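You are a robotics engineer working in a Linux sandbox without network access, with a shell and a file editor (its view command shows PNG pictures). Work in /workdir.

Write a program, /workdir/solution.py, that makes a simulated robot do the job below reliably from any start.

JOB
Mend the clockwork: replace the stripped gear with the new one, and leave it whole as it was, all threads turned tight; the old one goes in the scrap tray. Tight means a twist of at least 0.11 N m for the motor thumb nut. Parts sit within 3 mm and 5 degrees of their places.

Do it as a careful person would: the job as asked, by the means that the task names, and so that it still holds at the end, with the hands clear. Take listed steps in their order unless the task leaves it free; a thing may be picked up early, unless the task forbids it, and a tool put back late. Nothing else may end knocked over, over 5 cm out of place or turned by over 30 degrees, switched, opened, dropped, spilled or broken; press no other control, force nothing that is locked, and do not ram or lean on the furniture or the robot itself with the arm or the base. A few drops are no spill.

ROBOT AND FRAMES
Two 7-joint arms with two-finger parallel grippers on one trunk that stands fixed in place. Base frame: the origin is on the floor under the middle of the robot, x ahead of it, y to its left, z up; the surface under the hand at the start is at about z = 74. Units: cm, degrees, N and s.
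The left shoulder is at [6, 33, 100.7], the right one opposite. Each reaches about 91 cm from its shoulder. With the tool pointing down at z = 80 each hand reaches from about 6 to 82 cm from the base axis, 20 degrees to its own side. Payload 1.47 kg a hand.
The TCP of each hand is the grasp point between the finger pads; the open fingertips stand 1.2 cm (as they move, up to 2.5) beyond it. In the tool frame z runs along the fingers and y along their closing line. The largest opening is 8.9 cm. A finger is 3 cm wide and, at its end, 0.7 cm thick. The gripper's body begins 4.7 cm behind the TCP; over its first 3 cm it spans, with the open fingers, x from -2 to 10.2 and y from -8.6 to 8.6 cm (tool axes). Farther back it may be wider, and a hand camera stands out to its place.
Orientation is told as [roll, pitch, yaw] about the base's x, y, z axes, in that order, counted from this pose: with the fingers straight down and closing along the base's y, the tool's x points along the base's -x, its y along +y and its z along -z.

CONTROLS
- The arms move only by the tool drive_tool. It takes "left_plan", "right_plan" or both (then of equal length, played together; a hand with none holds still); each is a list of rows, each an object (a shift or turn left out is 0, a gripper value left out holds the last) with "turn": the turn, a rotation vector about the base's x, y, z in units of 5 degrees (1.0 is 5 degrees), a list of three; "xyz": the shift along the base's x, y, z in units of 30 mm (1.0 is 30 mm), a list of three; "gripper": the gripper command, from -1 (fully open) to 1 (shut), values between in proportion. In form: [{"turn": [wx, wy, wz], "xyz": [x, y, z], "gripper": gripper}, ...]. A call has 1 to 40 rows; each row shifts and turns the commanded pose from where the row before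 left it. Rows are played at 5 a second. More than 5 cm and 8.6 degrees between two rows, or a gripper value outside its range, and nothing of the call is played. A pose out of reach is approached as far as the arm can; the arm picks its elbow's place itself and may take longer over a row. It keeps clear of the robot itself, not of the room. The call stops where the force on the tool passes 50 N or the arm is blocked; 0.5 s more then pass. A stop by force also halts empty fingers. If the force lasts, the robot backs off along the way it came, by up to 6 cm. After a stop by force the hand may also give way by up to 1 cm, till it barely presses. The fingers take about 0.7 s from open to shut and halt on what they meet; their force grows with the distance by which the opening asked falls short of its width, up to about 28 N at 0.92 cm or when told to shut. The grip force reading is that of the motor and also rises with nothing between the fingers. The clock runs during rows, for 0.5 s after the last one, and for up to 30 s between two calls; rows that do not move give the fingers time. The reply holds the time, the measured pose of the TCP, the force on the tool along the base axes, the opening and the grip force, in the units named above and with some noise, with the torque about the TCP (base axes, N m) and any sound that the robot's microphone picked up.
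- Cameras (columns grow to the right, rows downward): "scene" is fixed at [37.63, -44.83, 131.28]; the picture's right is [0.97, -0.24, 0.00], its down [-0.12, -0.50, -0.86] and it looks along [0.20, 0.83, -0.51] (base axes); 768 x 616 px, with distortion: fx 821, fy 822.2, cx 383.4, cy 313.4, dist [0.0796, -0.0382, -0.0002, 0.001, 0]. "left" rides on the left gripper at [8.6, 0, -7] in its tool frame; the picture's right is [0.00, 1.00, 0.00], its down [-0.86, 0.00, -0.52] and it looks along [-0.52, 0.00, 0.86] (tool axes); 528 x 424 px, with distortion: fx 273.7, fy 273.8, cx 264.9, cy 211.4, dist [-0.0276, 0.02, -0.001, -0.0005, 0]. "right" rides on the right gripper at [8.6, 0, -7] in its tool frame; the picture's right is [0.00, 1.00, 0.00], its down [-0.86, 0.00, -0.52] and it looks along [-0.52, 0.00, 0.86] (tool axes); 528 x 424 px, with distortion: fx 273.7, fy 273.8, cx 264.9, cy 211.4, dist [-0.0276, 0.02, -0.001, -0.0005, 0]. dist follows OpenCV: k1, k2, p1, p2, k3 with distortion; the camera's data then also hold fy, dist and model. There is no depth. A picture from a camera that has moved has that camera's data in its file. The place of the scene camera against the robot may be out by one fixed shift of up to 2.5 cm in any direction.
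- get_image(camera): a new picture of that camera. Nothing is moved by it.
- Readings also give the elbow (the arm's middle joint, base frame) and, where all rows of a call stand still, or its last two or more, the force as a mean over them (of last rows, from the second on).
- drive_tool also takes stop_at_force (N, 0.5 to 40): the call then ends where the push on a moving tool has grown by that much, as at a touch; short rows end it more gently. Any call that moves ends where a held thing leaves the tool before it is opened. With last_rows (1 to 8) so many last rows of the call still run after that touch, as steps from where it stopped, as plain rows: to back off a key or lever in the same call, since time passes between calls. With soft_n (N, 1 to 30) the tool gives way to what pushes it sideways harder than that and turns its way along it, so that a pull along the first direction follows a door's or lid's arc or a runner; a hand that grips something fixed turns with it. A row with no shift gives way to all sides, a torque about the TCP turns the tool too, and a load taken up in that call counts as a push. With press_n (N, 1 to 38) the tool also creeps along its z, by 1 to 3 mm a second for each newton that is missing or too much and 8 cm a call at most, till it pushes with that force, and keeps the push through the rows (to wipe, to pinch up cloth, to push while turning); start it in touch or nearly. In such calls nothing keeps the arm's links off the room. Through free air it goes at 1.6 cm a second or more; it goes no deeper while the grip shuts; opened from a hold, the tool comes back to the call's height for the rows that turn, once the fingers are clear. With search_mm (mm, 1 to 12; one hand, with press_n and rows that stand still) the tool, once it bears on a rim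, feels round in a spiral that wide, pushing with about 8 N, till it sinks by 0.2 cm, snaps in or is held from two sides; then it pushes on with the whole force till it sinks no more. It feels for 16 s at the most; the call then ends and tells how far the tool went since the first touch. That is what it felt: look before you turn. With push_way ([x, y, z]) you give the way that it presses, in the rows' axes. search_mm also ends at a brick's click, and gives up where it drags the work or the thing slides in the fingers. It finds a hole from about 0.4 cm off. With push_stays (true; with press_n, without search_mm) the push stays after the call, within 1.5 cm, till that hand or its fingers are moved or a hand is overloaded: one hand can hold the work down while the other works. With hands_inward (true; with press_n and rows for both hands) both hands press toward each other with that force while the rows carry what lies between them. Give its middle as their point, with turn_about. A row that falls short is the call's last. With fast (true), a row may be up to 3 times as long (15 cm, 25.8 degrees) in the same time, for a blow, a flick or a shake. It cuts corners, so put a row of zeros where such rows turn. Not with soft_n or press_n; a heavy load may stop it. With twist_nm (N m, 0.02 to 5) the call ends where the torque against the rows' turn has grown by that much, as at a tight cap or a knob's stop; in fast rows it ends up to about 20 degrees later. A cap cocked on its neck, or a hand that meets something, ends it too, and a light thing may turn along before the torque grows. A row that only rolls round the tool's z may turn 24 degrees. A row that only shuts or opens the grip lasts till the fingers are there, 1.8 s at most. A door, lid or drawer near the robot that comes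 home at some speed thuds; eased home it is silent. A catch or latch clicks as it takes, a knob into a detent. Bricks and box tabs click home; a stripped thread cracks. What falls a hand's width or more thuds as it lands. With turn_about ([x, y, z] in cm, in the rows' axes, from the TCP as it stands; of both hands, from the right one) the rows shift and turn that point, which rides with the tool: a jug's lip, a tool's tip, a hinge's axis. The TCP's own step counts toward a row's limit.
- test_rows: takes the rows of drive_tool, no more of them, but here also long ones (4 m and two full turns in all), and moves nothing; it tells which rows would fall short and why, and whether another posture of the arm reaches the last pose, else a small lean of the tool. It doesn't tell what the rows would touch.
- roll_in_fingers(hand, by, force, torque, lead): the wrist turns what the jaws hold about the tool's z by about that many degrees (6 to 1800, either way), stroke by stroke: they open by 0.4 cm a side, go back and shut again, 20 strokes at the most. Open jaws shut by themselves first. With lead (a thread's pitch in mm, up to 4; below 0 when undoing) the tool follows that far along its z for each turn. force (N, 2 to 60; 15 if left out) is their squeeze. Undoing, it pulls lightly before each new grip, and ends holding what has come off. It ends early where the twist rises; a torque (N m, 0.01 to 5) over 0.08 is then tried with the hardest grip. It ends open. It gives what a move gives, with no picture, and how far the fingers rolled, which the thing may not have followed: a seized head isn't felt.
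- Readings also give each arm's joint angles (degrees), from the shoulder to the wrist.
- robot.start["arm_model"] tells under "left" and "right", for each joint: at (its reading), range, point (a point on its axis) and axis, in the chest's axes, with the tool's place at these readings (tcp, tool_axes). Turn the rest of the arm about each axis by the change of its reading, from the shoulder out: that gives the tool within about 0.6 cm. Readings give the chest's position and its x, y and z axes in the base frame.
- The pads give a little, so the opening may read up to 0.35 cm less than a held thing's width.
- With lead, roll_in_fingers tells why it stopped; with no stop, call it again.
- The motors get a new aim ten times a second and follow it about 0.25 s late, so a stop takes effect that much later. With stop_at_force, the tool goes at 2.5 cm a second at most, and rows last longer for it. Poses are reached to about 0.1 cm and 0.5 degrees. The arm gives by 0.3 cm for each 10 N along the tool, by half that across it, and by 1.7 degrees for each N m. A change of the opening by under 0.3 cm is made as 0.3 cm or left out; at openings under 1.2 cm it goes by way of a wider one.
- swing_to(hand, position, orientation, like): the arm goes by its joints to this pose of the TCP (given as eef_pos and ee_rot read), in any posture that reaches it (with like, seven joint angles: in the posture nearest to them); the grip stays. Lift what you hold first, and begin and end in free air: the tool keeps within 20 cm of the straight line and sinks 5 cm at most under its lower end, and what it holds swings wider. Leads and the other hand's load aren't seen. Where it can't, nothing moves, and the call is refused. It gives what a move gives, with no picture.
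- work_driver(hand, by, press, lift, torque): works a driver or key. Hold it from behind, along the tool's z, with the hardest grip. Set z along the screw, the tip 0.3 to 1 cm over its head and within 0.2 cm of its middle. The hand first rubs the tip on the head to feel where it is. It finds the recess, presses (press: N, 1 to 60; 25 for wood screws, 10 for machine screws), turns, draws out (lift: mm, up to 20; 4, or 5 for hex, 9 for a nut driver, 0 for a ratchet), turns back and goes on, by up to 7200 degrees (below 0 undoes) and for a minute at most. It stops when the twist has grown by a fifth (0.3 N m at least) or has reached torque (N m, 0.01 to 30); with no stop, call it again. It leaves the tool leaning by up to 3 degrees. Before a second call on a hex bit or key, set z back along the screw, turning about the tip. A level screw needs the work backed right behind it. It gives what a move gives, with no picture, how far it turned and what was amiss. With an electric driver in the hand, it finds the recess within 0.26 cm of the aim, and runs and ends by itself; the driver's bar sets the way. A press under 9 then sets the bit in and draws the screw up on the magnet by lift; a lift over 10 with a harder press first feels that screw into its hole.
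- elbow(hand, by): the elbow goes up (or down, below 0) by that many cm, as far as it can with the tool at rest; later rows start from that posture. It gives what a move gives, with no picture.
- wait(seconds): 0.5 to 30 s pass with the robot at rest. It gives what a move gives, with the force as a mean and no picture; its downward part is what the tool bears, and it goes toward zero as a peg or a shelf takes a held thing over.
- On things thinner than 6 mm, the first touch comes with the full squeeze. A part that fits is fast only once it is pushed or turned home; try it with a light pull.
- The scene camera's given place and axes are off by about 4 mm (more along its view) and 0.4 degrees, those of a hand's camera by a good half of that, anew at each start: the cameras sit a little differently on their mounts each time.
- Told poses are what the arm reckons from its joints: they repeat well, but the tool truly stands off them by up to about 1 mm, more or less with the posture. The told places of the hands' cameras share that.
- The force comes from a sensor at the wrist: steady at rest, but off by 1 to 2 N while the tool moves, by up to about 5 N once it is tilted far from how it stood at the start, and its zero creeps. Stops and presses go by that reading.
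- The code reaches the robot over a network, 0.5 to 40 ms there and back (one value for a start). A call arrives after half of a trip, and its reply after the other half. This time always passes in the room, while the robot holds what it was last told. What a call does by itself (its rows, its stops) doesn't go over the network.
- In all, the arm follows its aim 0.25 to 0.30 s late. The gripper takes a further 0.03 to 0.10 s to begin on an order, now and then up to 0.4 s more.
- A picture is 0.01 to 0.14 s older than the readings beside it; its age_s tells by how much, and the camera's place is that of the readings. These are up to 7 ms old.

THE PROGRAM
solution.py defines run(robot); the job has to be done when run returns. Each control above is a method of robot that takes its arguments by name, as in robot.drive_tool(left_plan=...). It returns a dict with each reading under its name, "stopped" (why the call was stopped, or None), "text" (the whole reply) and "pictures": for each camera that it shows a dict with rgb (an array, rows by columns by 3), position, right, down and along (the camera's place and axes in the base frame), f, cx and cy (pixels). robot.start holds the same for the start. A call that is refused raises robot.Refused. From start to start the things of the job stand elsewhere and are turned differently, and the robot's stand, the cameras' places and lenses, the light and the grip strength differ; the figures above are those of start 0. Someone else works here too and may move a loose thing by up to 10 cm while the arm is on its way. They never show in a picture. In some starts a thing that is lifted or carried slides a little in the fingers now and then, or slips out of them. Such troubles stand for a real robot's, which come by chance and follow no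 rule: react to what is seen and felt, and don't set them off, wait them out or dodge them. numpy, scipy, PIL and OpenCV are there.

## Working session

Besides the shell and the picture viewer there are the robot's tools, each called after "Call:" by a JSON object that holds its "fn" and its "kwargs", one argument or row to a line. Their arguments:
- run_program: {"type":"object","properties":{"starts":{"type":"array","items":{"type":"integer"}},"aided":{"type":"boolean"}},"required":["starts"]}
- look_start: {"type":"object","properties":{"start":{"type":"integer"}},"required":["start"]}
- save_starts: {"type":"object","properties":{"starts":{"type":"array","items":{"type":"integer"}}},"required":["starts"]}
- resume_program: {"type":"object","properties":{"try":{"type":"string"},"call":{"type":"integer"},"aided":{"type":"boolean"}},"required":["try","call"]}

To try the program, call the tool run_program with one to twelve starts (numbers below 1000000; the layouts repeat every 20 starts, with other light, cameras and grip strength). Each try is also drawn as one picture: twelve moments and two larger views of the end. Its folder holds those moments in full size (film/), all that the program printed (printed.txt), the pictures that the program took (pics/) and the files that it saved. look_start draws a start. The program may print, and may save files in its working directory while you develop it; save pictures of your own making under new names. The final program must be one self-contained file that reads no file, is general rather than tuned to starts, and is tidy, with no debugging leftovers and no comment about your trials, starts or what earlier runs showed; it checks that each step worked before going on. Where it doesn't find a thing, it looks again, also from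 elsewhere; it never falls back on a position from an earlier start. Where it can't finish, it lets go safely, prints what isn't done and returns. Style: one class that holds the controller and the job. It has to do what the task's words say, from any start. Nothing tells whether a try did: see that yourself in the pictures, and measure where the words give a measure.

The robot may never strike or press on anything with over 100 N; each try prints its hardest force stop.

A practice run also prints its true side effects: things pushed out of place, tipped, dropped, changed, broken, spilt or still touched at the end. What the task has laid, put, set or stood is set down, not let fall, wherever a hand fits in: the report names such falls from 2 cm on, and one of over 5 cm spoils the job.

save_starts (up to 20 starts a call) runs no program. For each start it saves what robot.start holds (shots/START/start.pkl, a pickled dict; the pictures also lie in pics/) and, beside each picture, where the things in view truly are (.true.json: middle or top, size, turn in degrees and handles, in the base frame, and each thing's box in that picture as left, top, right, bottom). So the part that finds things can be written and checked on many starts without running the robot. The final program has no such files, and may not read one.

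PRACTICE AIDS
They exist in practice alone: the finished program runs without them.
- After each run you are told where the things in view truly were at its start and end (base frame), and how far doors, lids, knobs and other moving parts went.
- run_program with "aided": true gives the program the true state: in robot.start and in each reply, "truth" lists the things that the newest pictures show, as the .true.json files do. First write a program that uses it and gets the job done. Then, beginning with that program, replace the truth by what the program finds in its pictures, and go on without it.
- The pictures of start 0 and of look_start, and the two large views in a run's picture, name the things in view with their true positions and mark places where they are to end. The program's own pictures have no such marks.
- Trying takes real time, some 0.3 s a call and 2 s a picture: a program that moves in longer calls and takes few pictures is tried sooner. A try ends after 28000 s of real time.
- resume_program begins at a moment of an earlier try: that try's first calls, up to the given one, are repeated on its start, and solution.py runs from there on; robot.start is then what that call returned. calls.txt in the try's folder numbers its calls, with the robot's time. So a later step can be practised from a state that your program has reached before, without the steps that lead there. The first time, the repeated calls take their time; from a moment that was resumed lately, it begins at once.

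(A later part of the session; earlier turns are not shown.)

```bash
cd /workdir && sed -n 900,1400p core.py
```

```text
    def unscrew(self, nut):
        """Turns a nut off its stud and lifts it."""
        low, high = self.stroke_yaws(nut)
        self.take_seated(nut, low)
        for stroke in range(1, 19):
            self.roll(high - low)
            rise = stroke * STROKE_LEAD
            if rise > THREAD_LENGTH and self.draw_up(TABLE + PIN_HEIGHT + nut.grasp + 0.4):
                return
            self.regrip(low, self.seat(nut)[1] + nut.grasp + min(rise, THREAD_LENGTH))
        self.let_go()
        raise self.Setback(f'the {nut.name} does not come off')

    def in_tray(self, place):
        return TRAY in self.places and self.beyond(self.places[TRAY], TRAY.half)[self.cell_of(place)] < 0

    def handy(self, part, pose):
        """Whether the upright hand can take a part that stands at the pose."""
        return np.linalg.norm(pose[:2] - SHOULDER) < UPRIGHT_REACH and self.roomy_yaw(part, pose)[1] < 0.15

    def pick_up(self, part):
        """Takes a part that stands on the table."""
        pose = self.find(part)
        if not self.setbacks and not self.handy(part, pose):
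            self.lose(part, pose)
            raise self.Setback(f'the {part.name} stands in an awkward place')
        self.travel(np.r_[self.grasp_point(part, pose)[:2], TRAVEL], self.roomy_yaw(part, pose)[0])
        self.grasp(part, pose, TABLE)
        self.free |= self.beyond(self.places.pop(part), part.half) < 1.5
        self.lift(self.aim[2] + 1.5, step=0.5)

    def load(self, rotation):
        """Points on the held part and on the hand, from the part's middle, with the hand so rotated."""
        part = self.grip.turn.apply(hull(self.held))
        return rotation.apply(np.vstack([part, hand_shape(self.grip.width) - self.grip.middle]))

    def set_down(self, spot, floor):
        """Lowers the held part at a spot till it touches; returns how far above the floor that is."""
        rotation = attitude(self.yaw, self.lean)
        goal = np.r_[spot[:2], floor - self.load(rotation)[:, 2].min()] - rotation.apply(self.grip.middle)
        self.move(np.r_[goal[:2], self.aim[2]])
        self.move(goal + 2.6 * UP)
        early = self.lower(goal - 0.5 * UP, 3, step=0.2) - 0.5
        self.note('set down', round(early, 2))
        return early

    def lay_down(self, pitch=0):
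        """Puts the held part on a free place of the table, with the hand at that pitch."""
        part, yaw, tried, earlier = self.held, self.work_yaw(), [], np.inf
        tilt = pitch * spin(yaw)[:, 1]
        rotation = attitude(yaw, tilt)
        points = self.load(rotation)
        for _ in range(4):
            spot = self.parking_place(part, points - points[:, 2].min() * UP, WRIST * rotation.apply(UP), tried)
            self.travel(np.r_[(spot - rotation.apply(self.grip.middle))[:2], TRAVEL], yaw)
            if pitch:
                self.lean = tilt
                self.move(self.aim[:3])
            early = self.set_down(spot, TABLE)
            if early > -0.45 and (early < 0.85 or abs(early - earlier) < 0.15):
                if part in self.astray:
                    self.astray[part] = spot[:2]
                else:
                    self.places[part] = self.held_pose()
                self.let_go()
                return
            tried.append(spot)
            earlier = early
        raise self.Setback(f'no place was found for the {part.name}')

    def scrap(self):
        """Stands the held gear in the tray."""
        if self.set_down(self.find(TRAY), TABLE + TRAY_FLOOR) > 1.2:
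            raise self.Setback('the floor of the tray was not felt')
        self.places[self.held] = self.held_pose()
        self.let_go()

    def offer(self):
        """Lowers the held part over its axle or studs, into its seat or onto the start of its thread."""
        part = self.held
        yaw = self.work_yaw()
        if part == COVER:
            yaw = wrap(self.yaw + self.motor[2] - self.held_pose()[2] + 200) - 200
        self.approach(part, yaw)
        hover = TABLE + (AXLE_HEIGHT if part in (GOVERNOR, NEW_GEAR) else PIN_HEIGHT) + part.grasp + 0.9
        self.move(np.r_[self.grasp_point(part, self.seat(part)[0])[:2], hover], yaw)
        view = self.look()
        found = self.in_hand(view)
        if found is None:
            self.lay_down()
            raise self.Setback(f'the {part.name} has shifted in the fingers')
        if not self.measure_motor(view):
            raise self.Setback('the motor could not be measured')
        (pose, foot), (seat, seat_foot) = found, self.seat(part)
        turn = wrap(seat[2] - pose[2])
        goal = point(seat, seat_foot) + spin(turn) @ (self.position - point(pose, foot))
        self.move(np.r_[goal[:2], hover - 0.6], self.yaw + turn)
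        self.note('offer', part.name, goal.round(2), (self.position - goal).round(2), round(turn, 2))
        rest = THREAD_LENGTH * (part in NUTS)
        self.lower(goal + (rest - 0.15) * UP, 4)
        self.note('short', round(self.position[2] - goal[2] - rest, 2), self.force)
        if self.position[2] - goal[2] > rest + 0.25:
            self.lift(hover, step=0.4)
            self.lay_down()
            raise self.Setback(f'the {part.name} does not go into its seat')
        self.fitted.add(part)

    def run_down(self):
        """Turns the held nut down its thread till it bears on something; returns by how much."""
        nut = self.held
        low, high = self.stroke_yaws(nut)
        seated_height = self.seat(nut)[1] + nut.grasp
        rise, turned = self.position[2] - seated_height, 0
        while turned < 10 * 360:
            start = self.yaw
            stopped = self.roll(low - start, 24 if turned < 5 * 360 and not self.setbacks else 12, twist_nm=0.09)
            turned += start - self.yaw
            if stopped:
                twists = [self.twist]
                for _ in range(2):
                    self.roll(-4)
                    twists.append(self.twist)
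                self.note('stop at', round(turned), twists)
                if max(twists) > 0.07:
                    return turned
            if self.yaw < low + 15:
                self.regrip(high, seated_height + max(rise - turned / STROKE * STROKE_LEAD, 0))
        if self.draw_up(TABLE + PIN_HEIGHT + nut.grasp + 0.4):
            self.lay_down()
        raise self.Setback(f'the {nut.name} does not take its thread')

    def tighten(self):
        """Turns the held nut on in small steps till it is tight, and lets go of it."""
        nut, most, motor_yaw = self.held, 0.0, self.motor[2]
        self.regrip(self.stroke_yaws(nut)[1], self.seat(nut)[1] + nut.grasp)
        for step in range(1, 55):
            self.roll(-4)
            most = max(most, self.twist)
            if most >= TIGHT:
                break
            if step % 6 == 0 and self.measure_motor(self.look()) and abs(self.motor[2] - motor_yaw) > 5:
                break
        self.note('tight', most, step)
        self.let_go()
        if most < TIGHT_ENOUGH:
            raise self.Setback(f'the {nut.name} took only {most} N m')

    # ------------------------------------------------- parts that have fallen

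    def circle(self, part, site):
        """Looks at a site from all sides that have room; returns the views."""
        yaws = [bearing(site) - 180 + angle for angle in (135, 55, -25, -105)]
        if abs(self.yaw - yaws[-1]) < abs(self.yaw - yaws[0]):
            yaws.reverse()
        views = []
        for yaw in yaws:
            goal = point(np.r_[site, yaw], TRAVEL, -2)
            if self.crowding(goal + hand_shape(FULL_GAP - SLACK) @ spin(yaw).T, part, 0.5) < 0.1:
                self.travel(goal, yaw, FULL_GAP)
                views.append(self.look(overwrite=False))
        any(self.measure_motor(view) for view in views)
        return views

    def evidence(self, view, part, level=np.inf):
        """Where a picture has the part's colour, and where a bore's darkness: from -1 to 1, and 0 if in doubt.

        Things that stand higher than the level may hide the part.
        """
        hue_low, hue_high, least, _ = COLOURS[part.colour]
        hue, saturation, value = np.moveaxis(view['hsv'], 2, 0)
        akin = (hue > hue_low - 5) & (hue < hue_high + 8) & ((self.colour(view, 'yellow') == 0) | (part == COVER))
        likeness = np.where(akin, (saturation - max(0.75 * least, 0.2)) / 0.1, -1)
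        darkness = cv2.morphologyEx(np.log(value), cv2.MORPH_BLACKHAT, np.ones((13, 13))) / 0.3 - 1
        colour, doubt = likeness.copy(), view['hand'].copy()
        for pose, half, low, high, other in self.solids(part):
            body = self.silhouette(view, pose, np.add(half, 0.15), low - 0.1, high + 0.1)
            if other in ('brass', 'brown'):
                doubt |= body & (likeness > 0)
            elif other:
                colour[body] = np.where(self.colour(view, other), -1, np.maximum(likeness, 0))[body]
            if other == 'yellow':
                doubt |= body & (likeness > 0) & ~self.silhouette(view, pose, np.subtract(half, 0.15), high, high)
            if high > level:
                doubt |= self.silhouette(view, pose, np.add(half, 0.1), max(low, level), high) & (colour < 0)
        return np.clip(np.dstack([colour, darkness]), -1, 1) * ~doubt[..., None]

    def may_lie(self, points):
        """Whether a part can have come to lie at these points, rather than another thing having stood there."""
        room = self.bare | (self.beyond(self.motor, (7, 8.2)) < 1.5)
        for part, pose in self.places.items():
            room |= self.beyond(pose, part.half) < 1.5
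        return room[self.cell_of(points)]

    def scan(self, views, part, site, shunned):
        """Where the views best agree on a blob of the part's colour and size: the score and the point."""
        def blob(points):
            distance = outside(points, part.half[:1])
            return (shares(distance < 0) - shares(np.abs(distance - 0.85) < 0.35)) / len(views)

        def allowed(spots):
            apart = [np.linalg.norm(spots[..., :2] - other[:2], axis=2) > 1.5 for other in shunned]
            return np.all([self.may_lie(spots), *apart], axis=0)
        layers = [(view, np.maximum(self.evidence(view, part)[..., 0], 0), blob) for view in views]
        heights = TABLE + np.arange(0.7, 9, 0.7)
        results = [self.match(layers, np.r_[site, z], 20, 4, allowed=allowed) for z in heights]
        best = int(np.argmax([score for score, _ in results]))
        return results[best][0], np.r_[results[best][1][:2], heights[best]]

    def fit_outline(self, views, part, guess):
        """Fits the part's outline to the views: how well it agrees, its bulk's middle and its rotation."""
        size, shapes = part.half[-1], pieces(part)
        span = 2 * size + 1.2
        step, patches = span / 64, []
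        for view in views:
            place = self.camera(view)[0]
            distance = np.linalg.norm(guess - place)
            axes = Rotation.align_vectors([guess - place], [UP])[0].as_matrix()
            sheet = (guess + grid(span, span, step) @ axes.T).transpose(1, 0, 2)
            patches.append((place, axes, distance, self.sample(view, self.evidence(view, part, guess[2]), sheet)))

        def overlap(middle, turn):
            placed = [(middle + corners @ turn.T, paint) for corners, paint in shapes]
            total = area = 0
            for place, axes, distance, evidence in patches:
                painted = np.zeros(evidence.shape[:2], np.uint8)
                for corners, paint in placed[::1 if turn[:, 2] @ (place - middle) > 0 else -1]:
                    local = (corners - place) @ axes
                    outline = np.int32(16 * (64 + local[:, :2] * distance / local[:, 2:] / step))
                    cv2.fillConvexPoly(painted, cv2.convexHull(outline), paint, shift=4)
                colour, bore = evidence[painted == 1, 0], evidence[painted == 2, 1]
                total += colour.sum() + 3 * bore.sum()
                area += np.abs(colour).sum() + 3 * np.abs(bore).sum()
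            sunk = TABLE - 0.1 - min(corners[:, 2].min() for corners, _ in placed)
            total -= area * (max(sunk, 0) + (part == COVER and turn[2, 2] < 0.3))
            return total, total / max(area, 1)

        def refine(middle, turn):
            best = overlap(middle, turn)
            for stride in 0.4 * 0.5 ** np.arange(6):
                moves = [(size * way[:3], Rotation.from_rotvec(way[3:]).as_matrix())
                         for way in stride * np.vstack([np.eye(6), -np.eye(6)])]
                before = None
                while best != before:
                    before = best
                    for shift, twist in moves:
                        trial = overlap(middle + turn @ shift, turn @ twist)
                        if trial > best:
                            best, middle, turn = trial, middle + turn @ shift, turn @ twist
            return best, middle, Rotation.from_matrix(turn)
        starts = [(heading, 0) for heading in range(0, 360, 30)] if part == COVER else (
            [(0, 0), (0, 180)] + [(heading + tilt, tilt) for tilt in (45, 90, 135) for heading in range(0, 360, 60)])
        fits = [refine(guess, about('ZY', start).as_matrix()) for start in starts]
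        (_, agreement), middle, turn = max(fits, key=lambda fit: fit[0])
        self.note('fits', [(round(f[0][0]), round(np.degrees(np.arccos(np.clip(f[2].apply(UP)[2], -1, 1))))) for f in sorted(fits, key=lambda fit: -fit[0][0])[:9]])
        return agreement, middle, turn

    def refine_cover(self, views, middle, turn):
        """Makes the cover's pose exact by its holes, where they can be seen."""
        rise = (COVER.top - COVER.bulk) * UP
        fits = [self.fit_holes(view, COVER.colour, COVER_HOLES, middle + turn.apply(rise), *yaw_and_tilt(turn, 0))
                for view in views]
        fits = [fit for fit in fits if fit is not None]
        self.note('cover fits', np.array(fits))
        if fits:
            fit = np.median(fits, axis=0)
            turn = attitude(fit[3], np.r_[fit[4:], 0])
            middle = fit[:3] - turn.apply(rise)
        return middle, turn

    def locate(self, part):
        """Searches for a part that may lie anyhow; returns its bulk's middle and its rotation."""
        shunned = []
        for site in [self.astray[part]] + [self.motor[:2] + offset for offset in SEARCH_SITES]:
            views = self.circle(part, site)
            for _ in range(3 if len(views) > 1 else 0):
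                score, guess = self.scan(views, part, site, shunned)
                self.note('scan', round(score, 2), guess)
                if score < 0.08:
                    break
                if np.linalg.norm(guess[:2] - site) > 5 + 4 * (part == COVER):
                    site = guess[:2]
                    views = self.circle(part, site) or views
                    continue
                agreement, middle, turn = self.fit_outline(views, part, guess)
                self.note('outline', round(agreement, 2), middle, turn.apply(UP))
                if agreement > 0.5 and self.may_lie(middle):
                    return self.refine_cover(views, middle, turn) if part == COVER else (middle, turn)
                shunned.append(guess)
        raise self.Setback(f'the {part.name} was not found')

    def plan_grip(self, part, middle, turn):
        """A way to take a lying part that lets the hand turn it farthest toward upright as it sets it down.

        Returns the hand's rotation at the part, the grip, and the hand's pitch for setting it down.
        """
        width = 2 * part.half[0]
        hand, body, tip = hand_shape(width), hull(part), fingertip(width)
        holds = np.array([[x, 0, depth - tip] for x in np.linspace(-1.1, 1.1, 12) for depth in np.arange(0.35, 1.2, 0.1)])
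        shallow = 2 * np.maximum(0.7 - tip - holds[:, 2], 0) ** 2 + 0.15 * holds[:, 0] ** 2
        if part == COVER:
            frames = [turn * about('z', angle) for angle in (-90, 90)]
        else:
            x, y, z = turn.apply(UP)
            turn = about('ZY', np.degrees([np.arctan2(y, x), np.arctan2(np.hypot(x, y), z)]))
            frames = [turn * about('z', angle) for angle in range(0, 360, 15)]
            frames = [frame for frame in frames if abs(frame.apply([0, 1, 0])[2]) < 0.27]
        plans = []
        for frame in frames:
            for angle in range(-180, 180, 5):
                rotation = frame * about('y', -angle)
                yaw, tilt = yaw_and_tilt(rotation, bearing(middle) - 160)
                lean = 27 + 25 * (part == COVER)
                if np.linalg.norm(tilt) > lean or not WRIST_RANGE[0] < wrist_angle(middle, yaw) < WRIST_RANGE[1]:
                    continue
                in_hand = rotation.inv() * turn
                reach = np.linalg.norm((middle + WRIST * rotation.apply(UP))[:2] - SHOULDER)
                lows = [(about('y', pitch).apply(hand)[:, 2].min() - about('y', pitch).apply(holds)[:, 2]
                         - (about('y', pitch) * in_hand).apply(body)[:, 2].min()) for pitch in PITCHES]
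                costs = 0.02 * np.abs(wrap(angle + PITCHES))[:, None] + 4 * np.maximum(0.05 - np.array(lows), 0)
                costs += shallow + max(reach - UPRIGHT_REACH, 0) + 0.002 * (np.abs(PITCHES)[:, None] + np.linalg.norm(tilt))
                plans.append((rotation, in_hand, costs))
        points = np.array([middle + rotation.apply(hand) - rotation.apply(holds)[:, None] for rotation, _, _ in plans])
        costs = np.array([costs for _, _, costs in plans]) + 8 * self.crowding(points - 0.12 * UP, part, 0.15)[:, None]
        costs += 0.25 * max(self.setbacks - 1, 0) * np.random.default_rng(self.setbacks).random((len(plans), 1, 1))
        for best in np.argsort(costs.min((1, 2)))[:30]:
            rotation, in_hand, _ = plans[best]
            if self.posture(middle, *yaw_and_tilt(rotation, bearing(middle) - 160))[6] > WRIST_RANGE[0]:
                break
        pitch, hold = np.unravel_index(costs[best].argmin(), costs[best].shape)
        self.note('plan', round(costs[best].min(), 2), yaw_and_tilt(rotation, -180), holds[hold] + tip * UP, PITCHES[pitch], (about('y', PITCHES[pitch]) * in_hand).apply(UP))
        return rotation, Grip(width, holds[hold], in_hand), PITCHES[pitch]

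    def turn_up(self, part, middle, turn):
        """Takes a lying part and sets it down on a free place, as nearly upright as one grip allows."""
        rotation, grip, pitch = self.plan_grip(part, middle, turn)
        goal = middle - rotation.apply(grip.middle)
        yaw, tilt = yaw_and_tilt(rotation, bearing(middle) - 160)
        self.travel(np.r_[goal[:2], TRAVEL], yaw, grip.width + SLACK)
        self.lean = tilt
        self.move(np.r_[goal[:2], TRAVEL])
        if self.lower(goal, 5, step=0.4) > 0.3:
            raise self.Setback(f'the fingers met something on their way to the {part.name}')
        self.close_on(part, grip)
        if not self.draw_up(min(goal[2] + 3, TRAVEL)):
            self.let_go()
            raise self.Setback(f'the {part.name} is caught')
        self.lay_down(pitch)

    def recover(self, part):
        """Gets a part that is astray to stand upright on the table, unless it is in its seat."""
        if self.held:
            self.lay_down()
        for _ in range(8):
            middle, turn = self.locate(part)
            yaw, tilt = yaw_and_tilt(turn, 0)
            pose, foot = np.r_[middle[:2], yaw * (part == COVER)], middle[2] - part.bulk
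            self.free |= self.on_table & (self.beyond(pose, part.half) < 2)
            seat, seat_foot = self.seat(part)
            upright = np.linalg.norm(tilt) < (4 if part == COVER else 15)
            if (upright and np.linalg.norm(pose[:2] - seat[:2]) < 0.4 and (part != COVER or abs(wrap(yaw - seat[2])) < 5)
                    and foot - seat_foot < 0.3 + THREAD_LENGTH * (part in NUTS)):
                self.fitted.add(part)
            elif upright and foot < TABLE + 0.6 and not self.in_tray(middle) and self.handy(part, pose):
                self.places[part] = pose
            else:
                self.astray[part] = middle[:2]
                self.turn_up(part, middle, turn)
                continue
            del self.astray[part]
            return
        raise self.Setback(f'the {part.name} could not be stood up')

    # ------------------------------------------------------------------ the job

    def remove(self, part):
        """Takes a part off the motor and parks it; the stripped gear goes into the tray."""
        if part in NUTS and part in self.fitted:
            self.unscrew(part)
        elif part in self.fitted:
            self.lift_off(part)
        if part == OLD_GEAR:
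            if not self.held:
                self.pick_up(part)
            self.scrap()
        elif self.held:
            self.lay_down()

    def fit(self, part):
        """Puts a gear, the governor or the cover into its seat."""
        if part in self.fitted:
            return
        if not self.held:
            self.pick_up(part)
        self.offer()
        self.let_go()
        self.check_seat(part)

    def check_seat(self, part):
        if not self.seated(self.approach(part), part):
            self.lose(part, self.seat(part)[0])
            raise self.Setback(f'the {part.name} is not seen in its seat')

    def screw_on(self, nut):
        """Sets a nut on its stud and turns it tight."""
        fresh = nut not in self.fitted
        if fresh:
            if not self.held:
                self.pick_up(nut)
            self.offer()
        else:
            self.take_seated(nut)
        if self.run_down() < 4 * 360 and fresh:
            self.let_go()
            self.remove(nut)
            raise self.Setback(f'the {nut.name} jammed before it was down')
        self.tighten()
        self.check_seat(nut)

    def check_tray(self, gear):
        """Sees to it that the gear is in the tray at the end."""
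        if self.setbacks:
            self.remove(gear)
        tray = self.find(TRAY)
        if self.spot(self.view, gear, tray, 3.5, TABLE + TRAY_FLOOR) is None:
            self.lose(gear, tray)
            raise self.Setback(f'the {gear.name} is not seen in the tray')

    def back_off(self):
        """Brings the hand up out of the work after a setback."""
        if self.held in self.fitted:
            self.let_go()
        elif not self.held and self.grip and self.gap < self.grip.width + 0.5:
            self.set_jaws(self.grip.width + SLACK)
        self.lift(max(TRAVEL, self.aim[2]), step=1)
        self.tuck_elbow()

    def attempt(self, step, *arguments):
        """Does a step, and again after each setback; returns whether it worked."""
        for self.setbacks in range(ATTEMPTS):
            try:
                if self.setbacks:
                    self.back_off()
                for part in list(self.astray):
                    self.recover(part)
                step(*arguments)
                return True
            except (self.Setback, self.robot.Refused) as setback:
                print(setback)
                self.note('SETBACK', setback)
        return False

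    def withdraw(self):
        """Puts down what the hand still holds, and takes it clear of the work."""
        try:
            self.back_off()
            if self.held:
                self.lay_down()
            self.lift(TRAVEL + 8)
        except (self.Setback, self.robot.Refused) as setback:
            print(setback)

    def run(self):
        self.park_right_arm()
        steps = [('find the motor', self.survey)]
        steps += [(f'take off the {part.name}', self.remove, part) for part in (*NUTS, COVER, GOVERNOR, OLD_GEAR)]
        steps += [(f'fit the {part.name}', self.fit, part) for part in (NEW_GEAR, GOVERNOR, COVER)]
        steps += [(f'tighten the {nut.name}', self.screw_on, nut) for nut in NUTS]
        steps += [('see the stripped gear in the tray', self.check_tray, OLD_GEAR)]
        while steps and self.attempt(*steps[0][1:]):
            steps.pop(0)
        self.withdraw()
        print('Not done: ' + '; '.join(step[0] for step in steps) if steps else 'The clockwork is mended.')


def run(robot):
    Mender(robot).run()
```

```bash
cd /workdir && cat dev/inject.py dev/tail.py mk.py dev/util.py; ls runs/019_start56 | head -80; grep -n "" runs/019_start56/log.txt | wc -l; cat runs/019_start56/printed.txt | head -40
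```

```text
def MAIN(m, carries=None, count=3):
    """Test harness: opens the jaws at random moments of a carry, as a stand-in for a slip."""
    rng=np.random.default_rng(int(abs(m.robot.start['left_eef_pos'][0]*1000+m.robot.start['left_eef_pos'][1]*77))+SEED)
    todo=set(rng.choice(10,count,replace=False)); real=m.robot.__getattr__('drive_tool')
    st=dict(n=-1,part=None,left=None,seen=[])
    def drive_tool(**k):
        rows=k.get('left_plan'); part=m.held
        if part and rows and any(np.abs(r.get('xyz',[0,0,0])).max()>0.02 for r in rows) and not m.astray and not k.get('stop_at_force') and (part not in NUTS or part not in m.fitted or m.aim[2]>TABLE+9.9):
            key=(part,NEW_GEAR in m.fitted or part==NEW_GEAR)
            if key not in st['seen']:
                st['seen'].append(key); st['left']=rng.integers(4) if len(st['seen'])-1 in todo else None
            if st['left'] is not None:
                st['left']-=1
                if st['left']<0:
                    st['left']=None; cut=int(rng.integers(1,len(rows)+1))
                    real(left_plan=rows[:cut]); real(left_plan=[jaws(m.grip.width+0.8)]); m.robot.wait(seconds=0.5)
                    o=real(left_plan=[STILL]); o['stopped']='the held thing left the tool'
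                    print('INJECT',part.name,'at',(np.array(o['left_eef_pos'])-point(m.motor,TABLE)).round(1),'refit' if key[1] else '')
                    return o
        return real(**k)
    m.robot.drive_tool=drive_tool
    m.run()
SEED=0


import pickle as _pk, traceback as _tb, inspect as _in
class _Proxy:
    def __init__(s, r): s.r = r; s.start = r.start; s.Refused = r.Refused; s.n = 0; s.k = 0; s.f = open('log.txt', 'w', buffering=1); s.m = None
    def who(s): return '/'.join([f.function for f in _in.stack(0)[2:9] if f.function not in ('drive', 'look', 'attempt', 'run', 'call', '<module>')][:3])
    def __getattr__(s, name):
        def call(**k):
            o = getattr(s.r, name)(**k); s.k += 1
            if name == 'get_image':
                s.n += 1; m = s.m
                d = dict(o, state={a: b for a, b in m.state.items() if a not in ('pictures', 'truth')}, mount=m.mount, motor=m.motor, held=m.held and m.held.name, aim=m.aim.copy(), free=np.packbits(m.free), places={p.name: v for p, v in m.places.items()}, bare=np.packbits(m.bare), fitted=[p.name for p in m.fitted], astray={p.name: v for p, v in m.astray.items()}, grip=m.grip and (m.grip.width, m.grip.middle, m.grip.turn.as_quat()), setbacks=m.setbacks)
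                _pk.dump(d, open('%03d_%s.pkl' % (s.n, s.who().replace('/', '-')), 'wb'))
                print('#%d PIC %d %s' % (s.k, s.n, s.who()), file=s.f)
            else:
                print('#%d %s %.1f' % (s.k, s.who(), o['clock']), o['left_eef_pos'], o['left_ee_rot'], 'F', o['left_ft_force'], 'T', o['left_ft_torque'][2], 'g', o['left_finger_gap'], o['left_finger_force'], 'el', round(o['left_elbow'][1]), 'j7', round(o['left_joint angles'][6]), (o['stopped'] or '')[:170], o.get('heard', ''), file=s.f)
            return o
        return call
class _Dev(Mender):
    def note(s, *w): print('   >', *w, file=s.robot.f)
def run(robot):
    np.set_printoptions(precision=3, suppress=True, linewidth=200)
    p = _Proxy(robot); m = p.m = _Dev(p)
    try: MAIN(m)
    except Exception: _tb.print_exc(file=p.f); print(_tb.format_exc()[-600:])
def MAIN(m): m.run()
import sys,pickle,base64,zlib,numpy as np
# mk.py exp.py state.pkl : solution = core + tail + restore + exp
src=open('core.py').read()+open('dev/tail.py').read()
if len(sys.argv)>2:
    o=pickle.load(open(sys.argv[2],'rb'))
    pk=lambda a: base64.b64encode(zlib.compress(a.tobytes())).decode()
    lst=lambda d:{k:list(map(float,v)) for k,v in d.items()}
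    st=int(sys.argv[2].split('start')[1].split('/')[0])
    am=pickle.load(open('shots/%d/start.pkl'%(st%20),'rb'))['arm_model']
    d=dict(mount=list(map(float,o['mount'])),motor=list(map(float,o['motor'])),places=lst(o['places']),free=pk(o['free']),bare=pk(o.get('bare',o['free'])),fitted=o.get('fitted',[]),astray=lst(o.get('astray',{})),model=am)
    src+='''
import base64 as _b, zlib as _z
_S=%r
_P={p.name:p for p in (NUT_A,NUT_B,COVER,GOVERNOR,NEW_GEAR,OLD_GEAR,TRAY)}
def restore(m):
    m.mount=np.array(_S['mount']); m.motor=np.array(_S['motor']); m.places={_P[k]:np.array(v) for k,v in _S['places'].items()}
    m.astray={_P[k]:np.array(v) for k,v in _S['astray'].items()}; m.fitted={_P[k] for k in _S['fitted']}
    m.free,m.bare=(np.unpackbits(np.frombuffer(_z.decompress(_b.b64decode(_S[k])),np.uint8))[:m.free.size].reshape(m.free.shape)>0 for k in ('free','bare'))
    m.find_front_edge()
    j7=m.state['left_joint angles'][6]
    m.aim=m.measured_aim(j7-180+bearing(m.position))
    if 'arm_model' not in m.robot.start: print('no arm model'); m.robot.start=dict(m.robot.start,arm_model=_S['model'])
'''%d
if len(sys.argv)>1: src+=open(sys.argv[1]).read()
open('solution.py','w').write(src)
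NAMES={NUT_A:'thumb nut',NUT_B:'thumb nut',COVER:'cover',GOVERNOR:'governor',NEW_GEAR:'new gear',OLD_GEAR:'stripped'}
def tr(m,part,near):
    ts=[t for t in m.robot.get_image(camera='left')['truth'] if NAMES[part] in t['name'] and 'centre' in t]
    t=min(ts,key=lambda t:np.linalg.norm(np.array(t['centre'][:2])-near[:2])) if ts else None
    m.note('TRUTH',part.name,t and (t['centre'],t['tilt']))
    return t and (t['centre'],t['tilt'])
def nothing(): pass
def settle(m,part,label):
    t0=m.state['clock']; a=tr(m,part,m.position); ok=m.attempt(nothing); b=tr(m,part,m.position)
    print(label,part.name,a,'->',ok,b,'fitted' if part in m.fitted else '',round(m.state['clock']-t0),'s'); m.setbacks=0
    return ok
def drop(m,part,x,y,z,yaw=-90,pitch=0):
    m.setbacks=0
    if not m.held: m.attempt(m.pick_up,part)
    m.travel(np.array([x,y,max(z,TRAVEL)]),yaw); m.lean=pitch*spin(yaw)[:,1]; m.move(m.aim[:3]); m.lift(z,stop_at_force=4)
    m.held=None; m.lose(part,m.position); m.set_jaws(part.width+SLACK); m.robot.wait(seconds=2); m.lift(TRAVEL+1)
    m.travel(m.aim[:3].copy(),yaw)
    return settle(m,part,'drop %s'%((round(x-m.motor[0],1),round(y-m.motor[1],1),z,yaw,pitch),))
ATTEMPTS=4
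001_find_motor-survey-MAIN.pkl
002_calibrate-survey-MAIN.pkl
003_calibrate-survey-MAIN.pkl
004_calibrate-survey-MAIN.pkl
005_calibrate-survey-MAIN.pkl
006_calibrate-survey-MAIN.pkl
007_survey-MAIN.pkl
008_survey-MAIN.pkl
009_approach-take_seated-unscrew.pkl
010_approach-take_seated-unscrew.pkl
011_circle-locate-recover.pkl
012_circle-locate-recover.pkl
013_circle-locate-recover.pkl
014_circle-locate-recover.pkl
015_approach-take_seated-unscrew.pkl
016_circle-locate-recover.pkl
017_circle-locate-recover.pkl
018_circle-locate-recover.pkl
019_circle-locate-recover.pkl
020_approach-take_seated-unscrew.pkl
021_approach-take_seated-lift_off.pkl
022_approach-take_seated-lift_off.pkl
023_circle-locate-recover.pkl
024_circle-locate-recover.pkl
025_circle-locate-recover.pkl
026_circle-locate-recover.pkl
027_approach-take_seated-lift_off.pkl
028_approach-take_seated-lift_off.pkl
029_circle-locate-recover.pkl
030_circle-locate-recover.pkl
031_circle-locate-recover.pkl
032_circle-locate-recover.pkl
033_circle-locate-recover.pkl
034_circle-locate-recover.pkl
035_circle-locate-recover.pkl
036_circle-locate-recover.pkl
037_circle-locate-recover.pkl
038_circle-locate-recover.pkl
039_circle-locate-recover.pkl
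040_find-pick_up-remove.pkl
041_find-scrap-remove.pkl
042_find-pick_up-fit.pkl
043_circle-locate-recover.pkl
044_circle-locate-recover.pkl
045_circle-locate-recover.pkl
046_circle-locate-recover.pkl
047_find-pick_up-fit.pkl
048_approach-offer-fit.pkl
049_offer-fit-MAIN.pkl
050_approach-check_seat-fit.pkl
051_find-pick_up-fit.pkl
052_approach-offer-fit.pkl
053_offer-fit-MAIN.pkl
054_approach-check_seat-fit.pkl
055_find-pick_up-fit.pkl
calls.txt
film
film.png
log.txt
pics
printed.txt
solution.py
586
INJECT second thumb nut at [ 0.1  6.2 10.6] 
the second thumb nut slipped out of the fingers
the jaws shut to 0.64 cm on the second thumb nut
the arm was stopped in row 3 (left hand): the force on the tool passed its limit at 108 N (the readings are from after the stop); the commanded pose is now the measured one
INJECT governor at [-1.9 -2.7  8.5] 
the governor slipped out of the fingers
INJECT stripped gear at [-0.2 -0.3  9.5] 
the stripped gear slipped out of the fingers
the jaws shut to 0.0 cm on the new gear
the cover stands in an awkward place
the arm fell short of its goal
the arm was stopped in row 2 (left hand): the force on the tool passed its limit at 56 N (the readings are from after the stop); the commanded pose is now the measured one
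the arm fell short of its goal
the arm was stopped in row 2 (left hand): the force on the tool passed its limit at 56 N (the readings are from after the stop); the commanded pose is now the measured one
the arm fell short of its goal
the arm was stopped in row 2 (left hand): the force on the tool passed its limit at 54 N (the readings are from after the stop); the commanded pose is now the measured one
the arm fell short of its goal
the arm was stopped in row 2 (left hand): the force on the tool passed its limit at 54 N (the readings are from after the stop); the commanded pose is now the measured one
Not done: fit the cover; tighten the first thumb nut; tighten the second thumb nut; see the stripped gear in the tray
```

```bash
cd /workdir && grep -n "SETBACK" runs/019_start56/log.txt | head -20; awk 'NR>=160 && NR<=215' runs/019_start56/log.txt | cut -c1-230
```

```text
125:   > SETBACK the second thumb nut slipped out of the fingers
169:   > SETBACK the jaws shut to 0.64 cm on the second thumb nut
264:   > SETBACK the arm was stopped in row 3 (left hand): the force on the tool passed its limit at 108 N (the readings are from after the stop); the commanded pose is now the measured one
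281:   > SETBACK the governor slipped out of the fingers
325:   > SETBACK the stripped gear slipped out of the fingers
447:   > SETBACK the jaws shut to 0.0 cm on the new gear
515:   > SETBACK the cover stands in an awkward place
531:   > SETBACK the arm fell short of its goal
533:   > SETBACK the arm was stopped in row 2 (left hand): the force on the tool passed its limit at 56 N (the readings are from after the stop); the commanded pose is now the measured one
549:   > SETBACK the arm fell short of its goal
551:   > SETBACK the arm was stopped in row 2 (left hand): the force on the tool passed its limit at 56 N (the readings are from after the stop); the commanded pose is now the measured one
567:   > SETBACK the arm fell short of its goal
569:   > SETBACK the arm was stopped in row 2 (left hand): the force on the tool passed its limit at 54 N (the readings are from after the stop); the commanded pose is now the measured one
585:   > SETBACK the arm fell short of its goal
#148 drive_tool/roll/regrip 269.3 [45.26, 17.78, 83.11] [0.0, -0.3, 60.7] F [-0.5, -0.2, 0.1] T 0.0 g 2.56 0.1 el 27 j7 -105  
#149 drive_tool/set_jaws/close_on 270.3 [45.2, 17.81, 83.1] [0.2, -0.3, 60.7] F [-2.2, 1.2, 0.0] T -0.01 g 1.88 27.9 el 27 j7 -105  
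#150 drive_tool/roll/unscrew 272.7 [45.13, 17.82, 83.07] [-0.1, 0.0, -83.3] F [-3.6, 1.5, -0.2] T -0.18 g 1.88 27.8 el 14 j7 82  
#151 drive_tool/roll/regrip 276.3 [45.27, 17.76, 83.17] [0.0, -0.2, 60.7] F [-0.8, -0.6, 0.0] T 0.01 g 2.56 0.0 el 27 j7 -105  
#152 drive_tool/set_jaws/close_on 277.3 [45.23, 17.8, 83.15] [0.1, -0.2, 60.8] F [-2.0, 0.4, 0.1] T -0.01 g 1.88 28.1 el 27 j7 -105  
#153 drive_tool/roll/unscrew 279.6 [45.24, 17.85, 83.21] [0.1, -0.2, -82.8] F [-3.6, 1.9, -0.2] T -0.04 g 1.84 27.5 el 14 j7 82  
#154 drive_tool/roll/regrip 283.8 [45.07, 17.79, 83.17] [0.4, -0.1, 60.3] F [-4.8, 0.0, 0.1] T 0.09 g 2.68 1.1 el 28 j7 -105  
#155 drive_tool/set_jaws/close_on 284.7 [45.09, 17.71, 83.2] [0.1, -0.2, 60.3] F [-3.3, -2.8, -0.3] T 0.02 g 0.64 0.3 el 28 j7 -104  
#156 drive_tool/set_jaws/close_on 285.7 [45.28, 17.84, 83.2] [0.1, -0.2, 60.8] F [-0.6, -0.2, 0.0] T 0.01 g 3.04 0.0 el 28 j7 -104  
   > SETBACK the jaws shut to 0.64 cm on the second thumb nut
#157 drive_tool/move/lift 287.3 [45.28, 17.84, 86.46] [0.1, -0.2, 60.8] F [-0.3, -0.4, 0.3] T 0.01 g 3.04 0.2 el 32 j7 -96  
#158 drive_tool/move/travel 288.8 [43.9, 16.11, 86.54] [0.1, -0.2, 53.4] F [-0.8, -0.3, 0.0] T 0.01 g 8.88 0.1 el 33 j7 -99  
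#159 PIC 16 circle/locate/recover
#160 drive_tool/move/travel 291.9 [46.44, 16.19, 86.52] [0.0, -0.2, 133.4] F [-0.7, -0.3, -0.1] T 0.01 g 8.88 0.1 el 29 j7 -28  
#161 PIC 17 circle/locate/recover
#162 drive_tool/move/travel 294.8 [46.72, 18.81, 86.54] [0.1, -0.2, -146.5] F [-0.9, -0.2, -0.1] T 0.0 g 8.88 0.1 el 30 j7 49  
#163 PIC 18 circle/locate/recover
#164 drive_tool/move/travel 297.6 [44.17, 19.49, 86.55] [0.1, -0.1, -66.4] F [-0.8, -0.3, 0.1] T 0.0 g 8.88 0.0 el 36 j7 141  
#165 drive_tool/move/lift 298.8 [44.21, 19.49, 92.5] [0.1, -0.1, -66.4] F [-0.8, -0.4, 0.3] T 0.0 g 8.88 0.1 el 40 j7 147  
#166 swing/tuck_elbow/travel 300.8 [44.26, 19.46, 92.57] [0.3, 0.0, -66.3] F [-0.4, 0.0, 0.1] T 0.01 g 8.88 0.0 el 22 j7 113  
#167 drive_tool/move/tuck_elbow 301.9 [44.24, 19.56, 86.47] [-0.3, 0.1, -66.3] F [-0.8, -0.5, -0.1] T 0.01 g 8.88 0.1 el 24 j7 117  
#168 PIC 19 circle/locate/recover
   > scan 0.49 [46.29 19.71 81.7 ]
   > fits [(2677, 3), (2676, 1), (2668, 6), (2393, 174), (2391, 175), (2385, 175), (2375, 174), (2373, 24), (2346, 170)]
   > outline 0.85 [46.237 19.728 81.314] [0.01  0.052 0.999]
#169 drive_tool/move/travel 310.7 [46.29, 19.85, 86.45] [-0.3, 0.0, 63.6] F [-0.6, 0.0, 0.1] T 0.01 g 3.08 0.1 el 31 j7 -99  
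#170 PIC 20 approach/take_seated/unscrew
   > spot second thumb nut 0.88 [46.73 20.42  0.  ]
#171 drive_tool/move/grasp 311.9 [46.23, 19.77, 85.11] [-0.3, 0.0, 63.6] F [-0.6, -0.1, 0.3] T 0.01 g 3.08 0.1 el 32 j7 -96  
#172 drive_tool/move/lower 314.7 [46.25, 19.8, 82.84] [-0.3, 0.0, 63.6] F [-0.7, -0.5, 0.3] T 0.02 g 3.08 0.0 el 34 j7 -91  
#173 drive_tool/set_jaws/close_on 315.6 [46.24, 19.8, 82.84] [-0.3, 0.0, 63.6] F [-0.9, -0.4, 0.1] T 0.01 g 1.88 28.1 el 34 j7 -91  
#174 drive_tool/roll/unscrew 318.0 [46.24, 19.75, 82.87] [-0.2, -0.2, -80.3] F [-0.3, -0.6, -0.1] T 0.01 g 1.88 27.8 el 32 j7 121  
#175 drive_tool/roll/regrip 321.2 [46.25, 19.75, 82.85] [-0.3, -0.2, 63.8] F [-0.5, 0.4, 0.2] T 0.01 g 2.64 0.1 el 34 j7 -91  
#176 drive_tool/set_jaws/close_on 322.2 [46.25, 19.75, 82.85] [-0.3, -0.2, 63.8] F [-0.4, 0.4, 0.3] T 0.01 g 1.88 28.2 el 34 j7 -91  
#177 drive_tool/roll/unscrew 324.6 [46.26, 19.77, 82.87] [-0.2, 0.0, -80.4] F [-0.5, -0.1, 0.2] T 0.01 g 1.88 28.2 el 32 j7 121  
#178 drive_tool/roll/regrip 327.7 [46.22, 19.81, 82.93] [-0.4, -0.1, 63.6] F [-0.7, -0.3, -0.1] T 0.02 g 2.56 0.0 el 33 j7 -91  
#179 drive_tool/set_jaws/close_on 328.7 [46.22, 19.8, 82.93] [-0.4, -0.1, 63.6] F [-0.5, -0.3, -0.1] T 0.02 g 1.88 28.1 el 33 j7 -91  
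#180 drive_tool/roll/unscrew 331.1 [46.24, 19.83, 82.94] [-0.2, -0.1, -80.1] F [-0.5, -0.1, 0.1] T 0.01 g 1.88 28.1 el 32 j7 121  
#181 drive_tool/roll/regrip 334.3 [46.24, 19.83, 83.06] [-0.4, -0.2, 63.6] F [-0.3, 0.1, 0.2] T 0.01 g 2.56 0.1 el 34 j7 -91  
#182 drive_tool/set_jaws/close_on 335.2 [46.25, 19.83, 83.07] [-0.4, -0.2, 63.7] F [-0.3, 0.0, 0.3] T 0.01 g 1.84 28.1 el 34 j7 -91  
#183 drive_tool/roll/unscrew 337.6 [46.22, 19.78, 83.07] [-0.4, 0.1, -80.0] F [-0.2, -0.8, -0.2] T 0.02 g 1.84 27.8 el 32 j7 121  
#184 drive_tool/roll/regrip 340.8 [46.22, 19.82, 83.11] [-0.4, 0.0, 63.7] F [-0.4, 0.1, -0.2] T 0.01 g 2.64 0.0 el 34 j7 -92  
#185 drive_tool/set_jaws/close_on 341.8 [46.22, 19.81, 83.11] [-0.4, 0.0, 63.7] F [-0.4, 0.1, -0.1] T 0.01 g 1.84 27.6 el 34 j7 -92  
#186 drive_tool/roll/unscrew 344.2 [46.28, 19.81, 83.13] [-0.2, 0.0, -80.2] F [-0.2, -0.2, 0.1] T 0.02 g 1.84 27.8 el 32 j7 121  
#187 drive_tool/roll/regrip 347.4 [46.28, 19.82, 83.12] [-0.4, -0.1, 63.6] F [-0.4, -0.2, -0.2] T 0.02 g 2.64 0.1 el 33 j7 -92  
#188 drive_tool/set_jaws/close_on 348.3 [46.29, 19.82, 83.12] [-0.4, -0.1, 63.6] F [-0.6, 0.0, -0.1] T 0.02 g 1.88 28.3 el 33 j7 -92  
#189 drive_tool/roll/unscrew 350.7 [46.27, 19.8, 83.14] [-0.1, -0.2, -80.4] F [-0.6, -0.4, 0.1] T 0.02 g 1.88 27.5 el 32 j7 120  
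#190 drive_tool/roll/regrip 353.9 [46.24, 19.84, 83.16] [-0.4, 0.0, 63.7] F [-0.7, 0.1, -0.3] T 0.01 g 2.64 0.1 el 33 j7 -92  
#191 drive_tool/set_jaws/close_on 355.1 [46.24, 19.84, 83.16] [-0.4, 0.0, 63.7] F [-0.7, -0.1, -0.2] T 0.01 g 1.88 28.8 el 33 j7 -92  
#192 drive_tool/roll/unscrew 357.4 [46.27, 19.82, 83.17] [-0.2, 0.0, -80.4] F [-0.7, -0.5, -0.4] T 0.02 g 1.88 28.5 el 32 j7 121  
#193 drive_tool/roll/regrip 360.6 [46.27, 19.81, 83.21] [-0.3, -0.1, 63.7] F [-0.2, -0.3, -0.3] T 0.02 g 2.56 0.0 el 33 j7 -92  
#194 drive_tool/set_jaws/close_on 361.6 [46.28, 19.81, 83.22] [-0.3, -0.1, 63.7] F [-0.3, 0.2, -0.1] T 0.01 g 1.88 27.4 el 33 j7 -92  
#195 drive_tool/roll/unscrew 364.0 [46.26, 19.8, 83.24] [-0.3, -0.1, -80.1] F [-0.5, -0.5, -0.3] T 0.02 g 1.88 27.7 el 32 j7 121  
#196 drive_tool/roll/regrip 367.2 [46.21, 19.79, 83.31] [-0.3, -0.2, 63.6] F [-0.4, -0.2, -0.2] T 0.02 g 2.6 0.0 el 33 j7 -92  
#197 drive_tool/set_jaws/close_on 368.1 [46.22, 19.79, 83.31] [-0.3, -0.2, 63.6] F [-0.3, -0.3, -0.2] T 0.02 g 1.88 27.7 el 33 j7 -92  
#198 drive_tool/roll/unscrew 370.5 [46.24, 19.81, 83.31] [-0.2, -0.1, -80.2] F [-0.9, -0.1, 0.2] T 0.02 g 1.88 28.1 el 32 j7 121  
```

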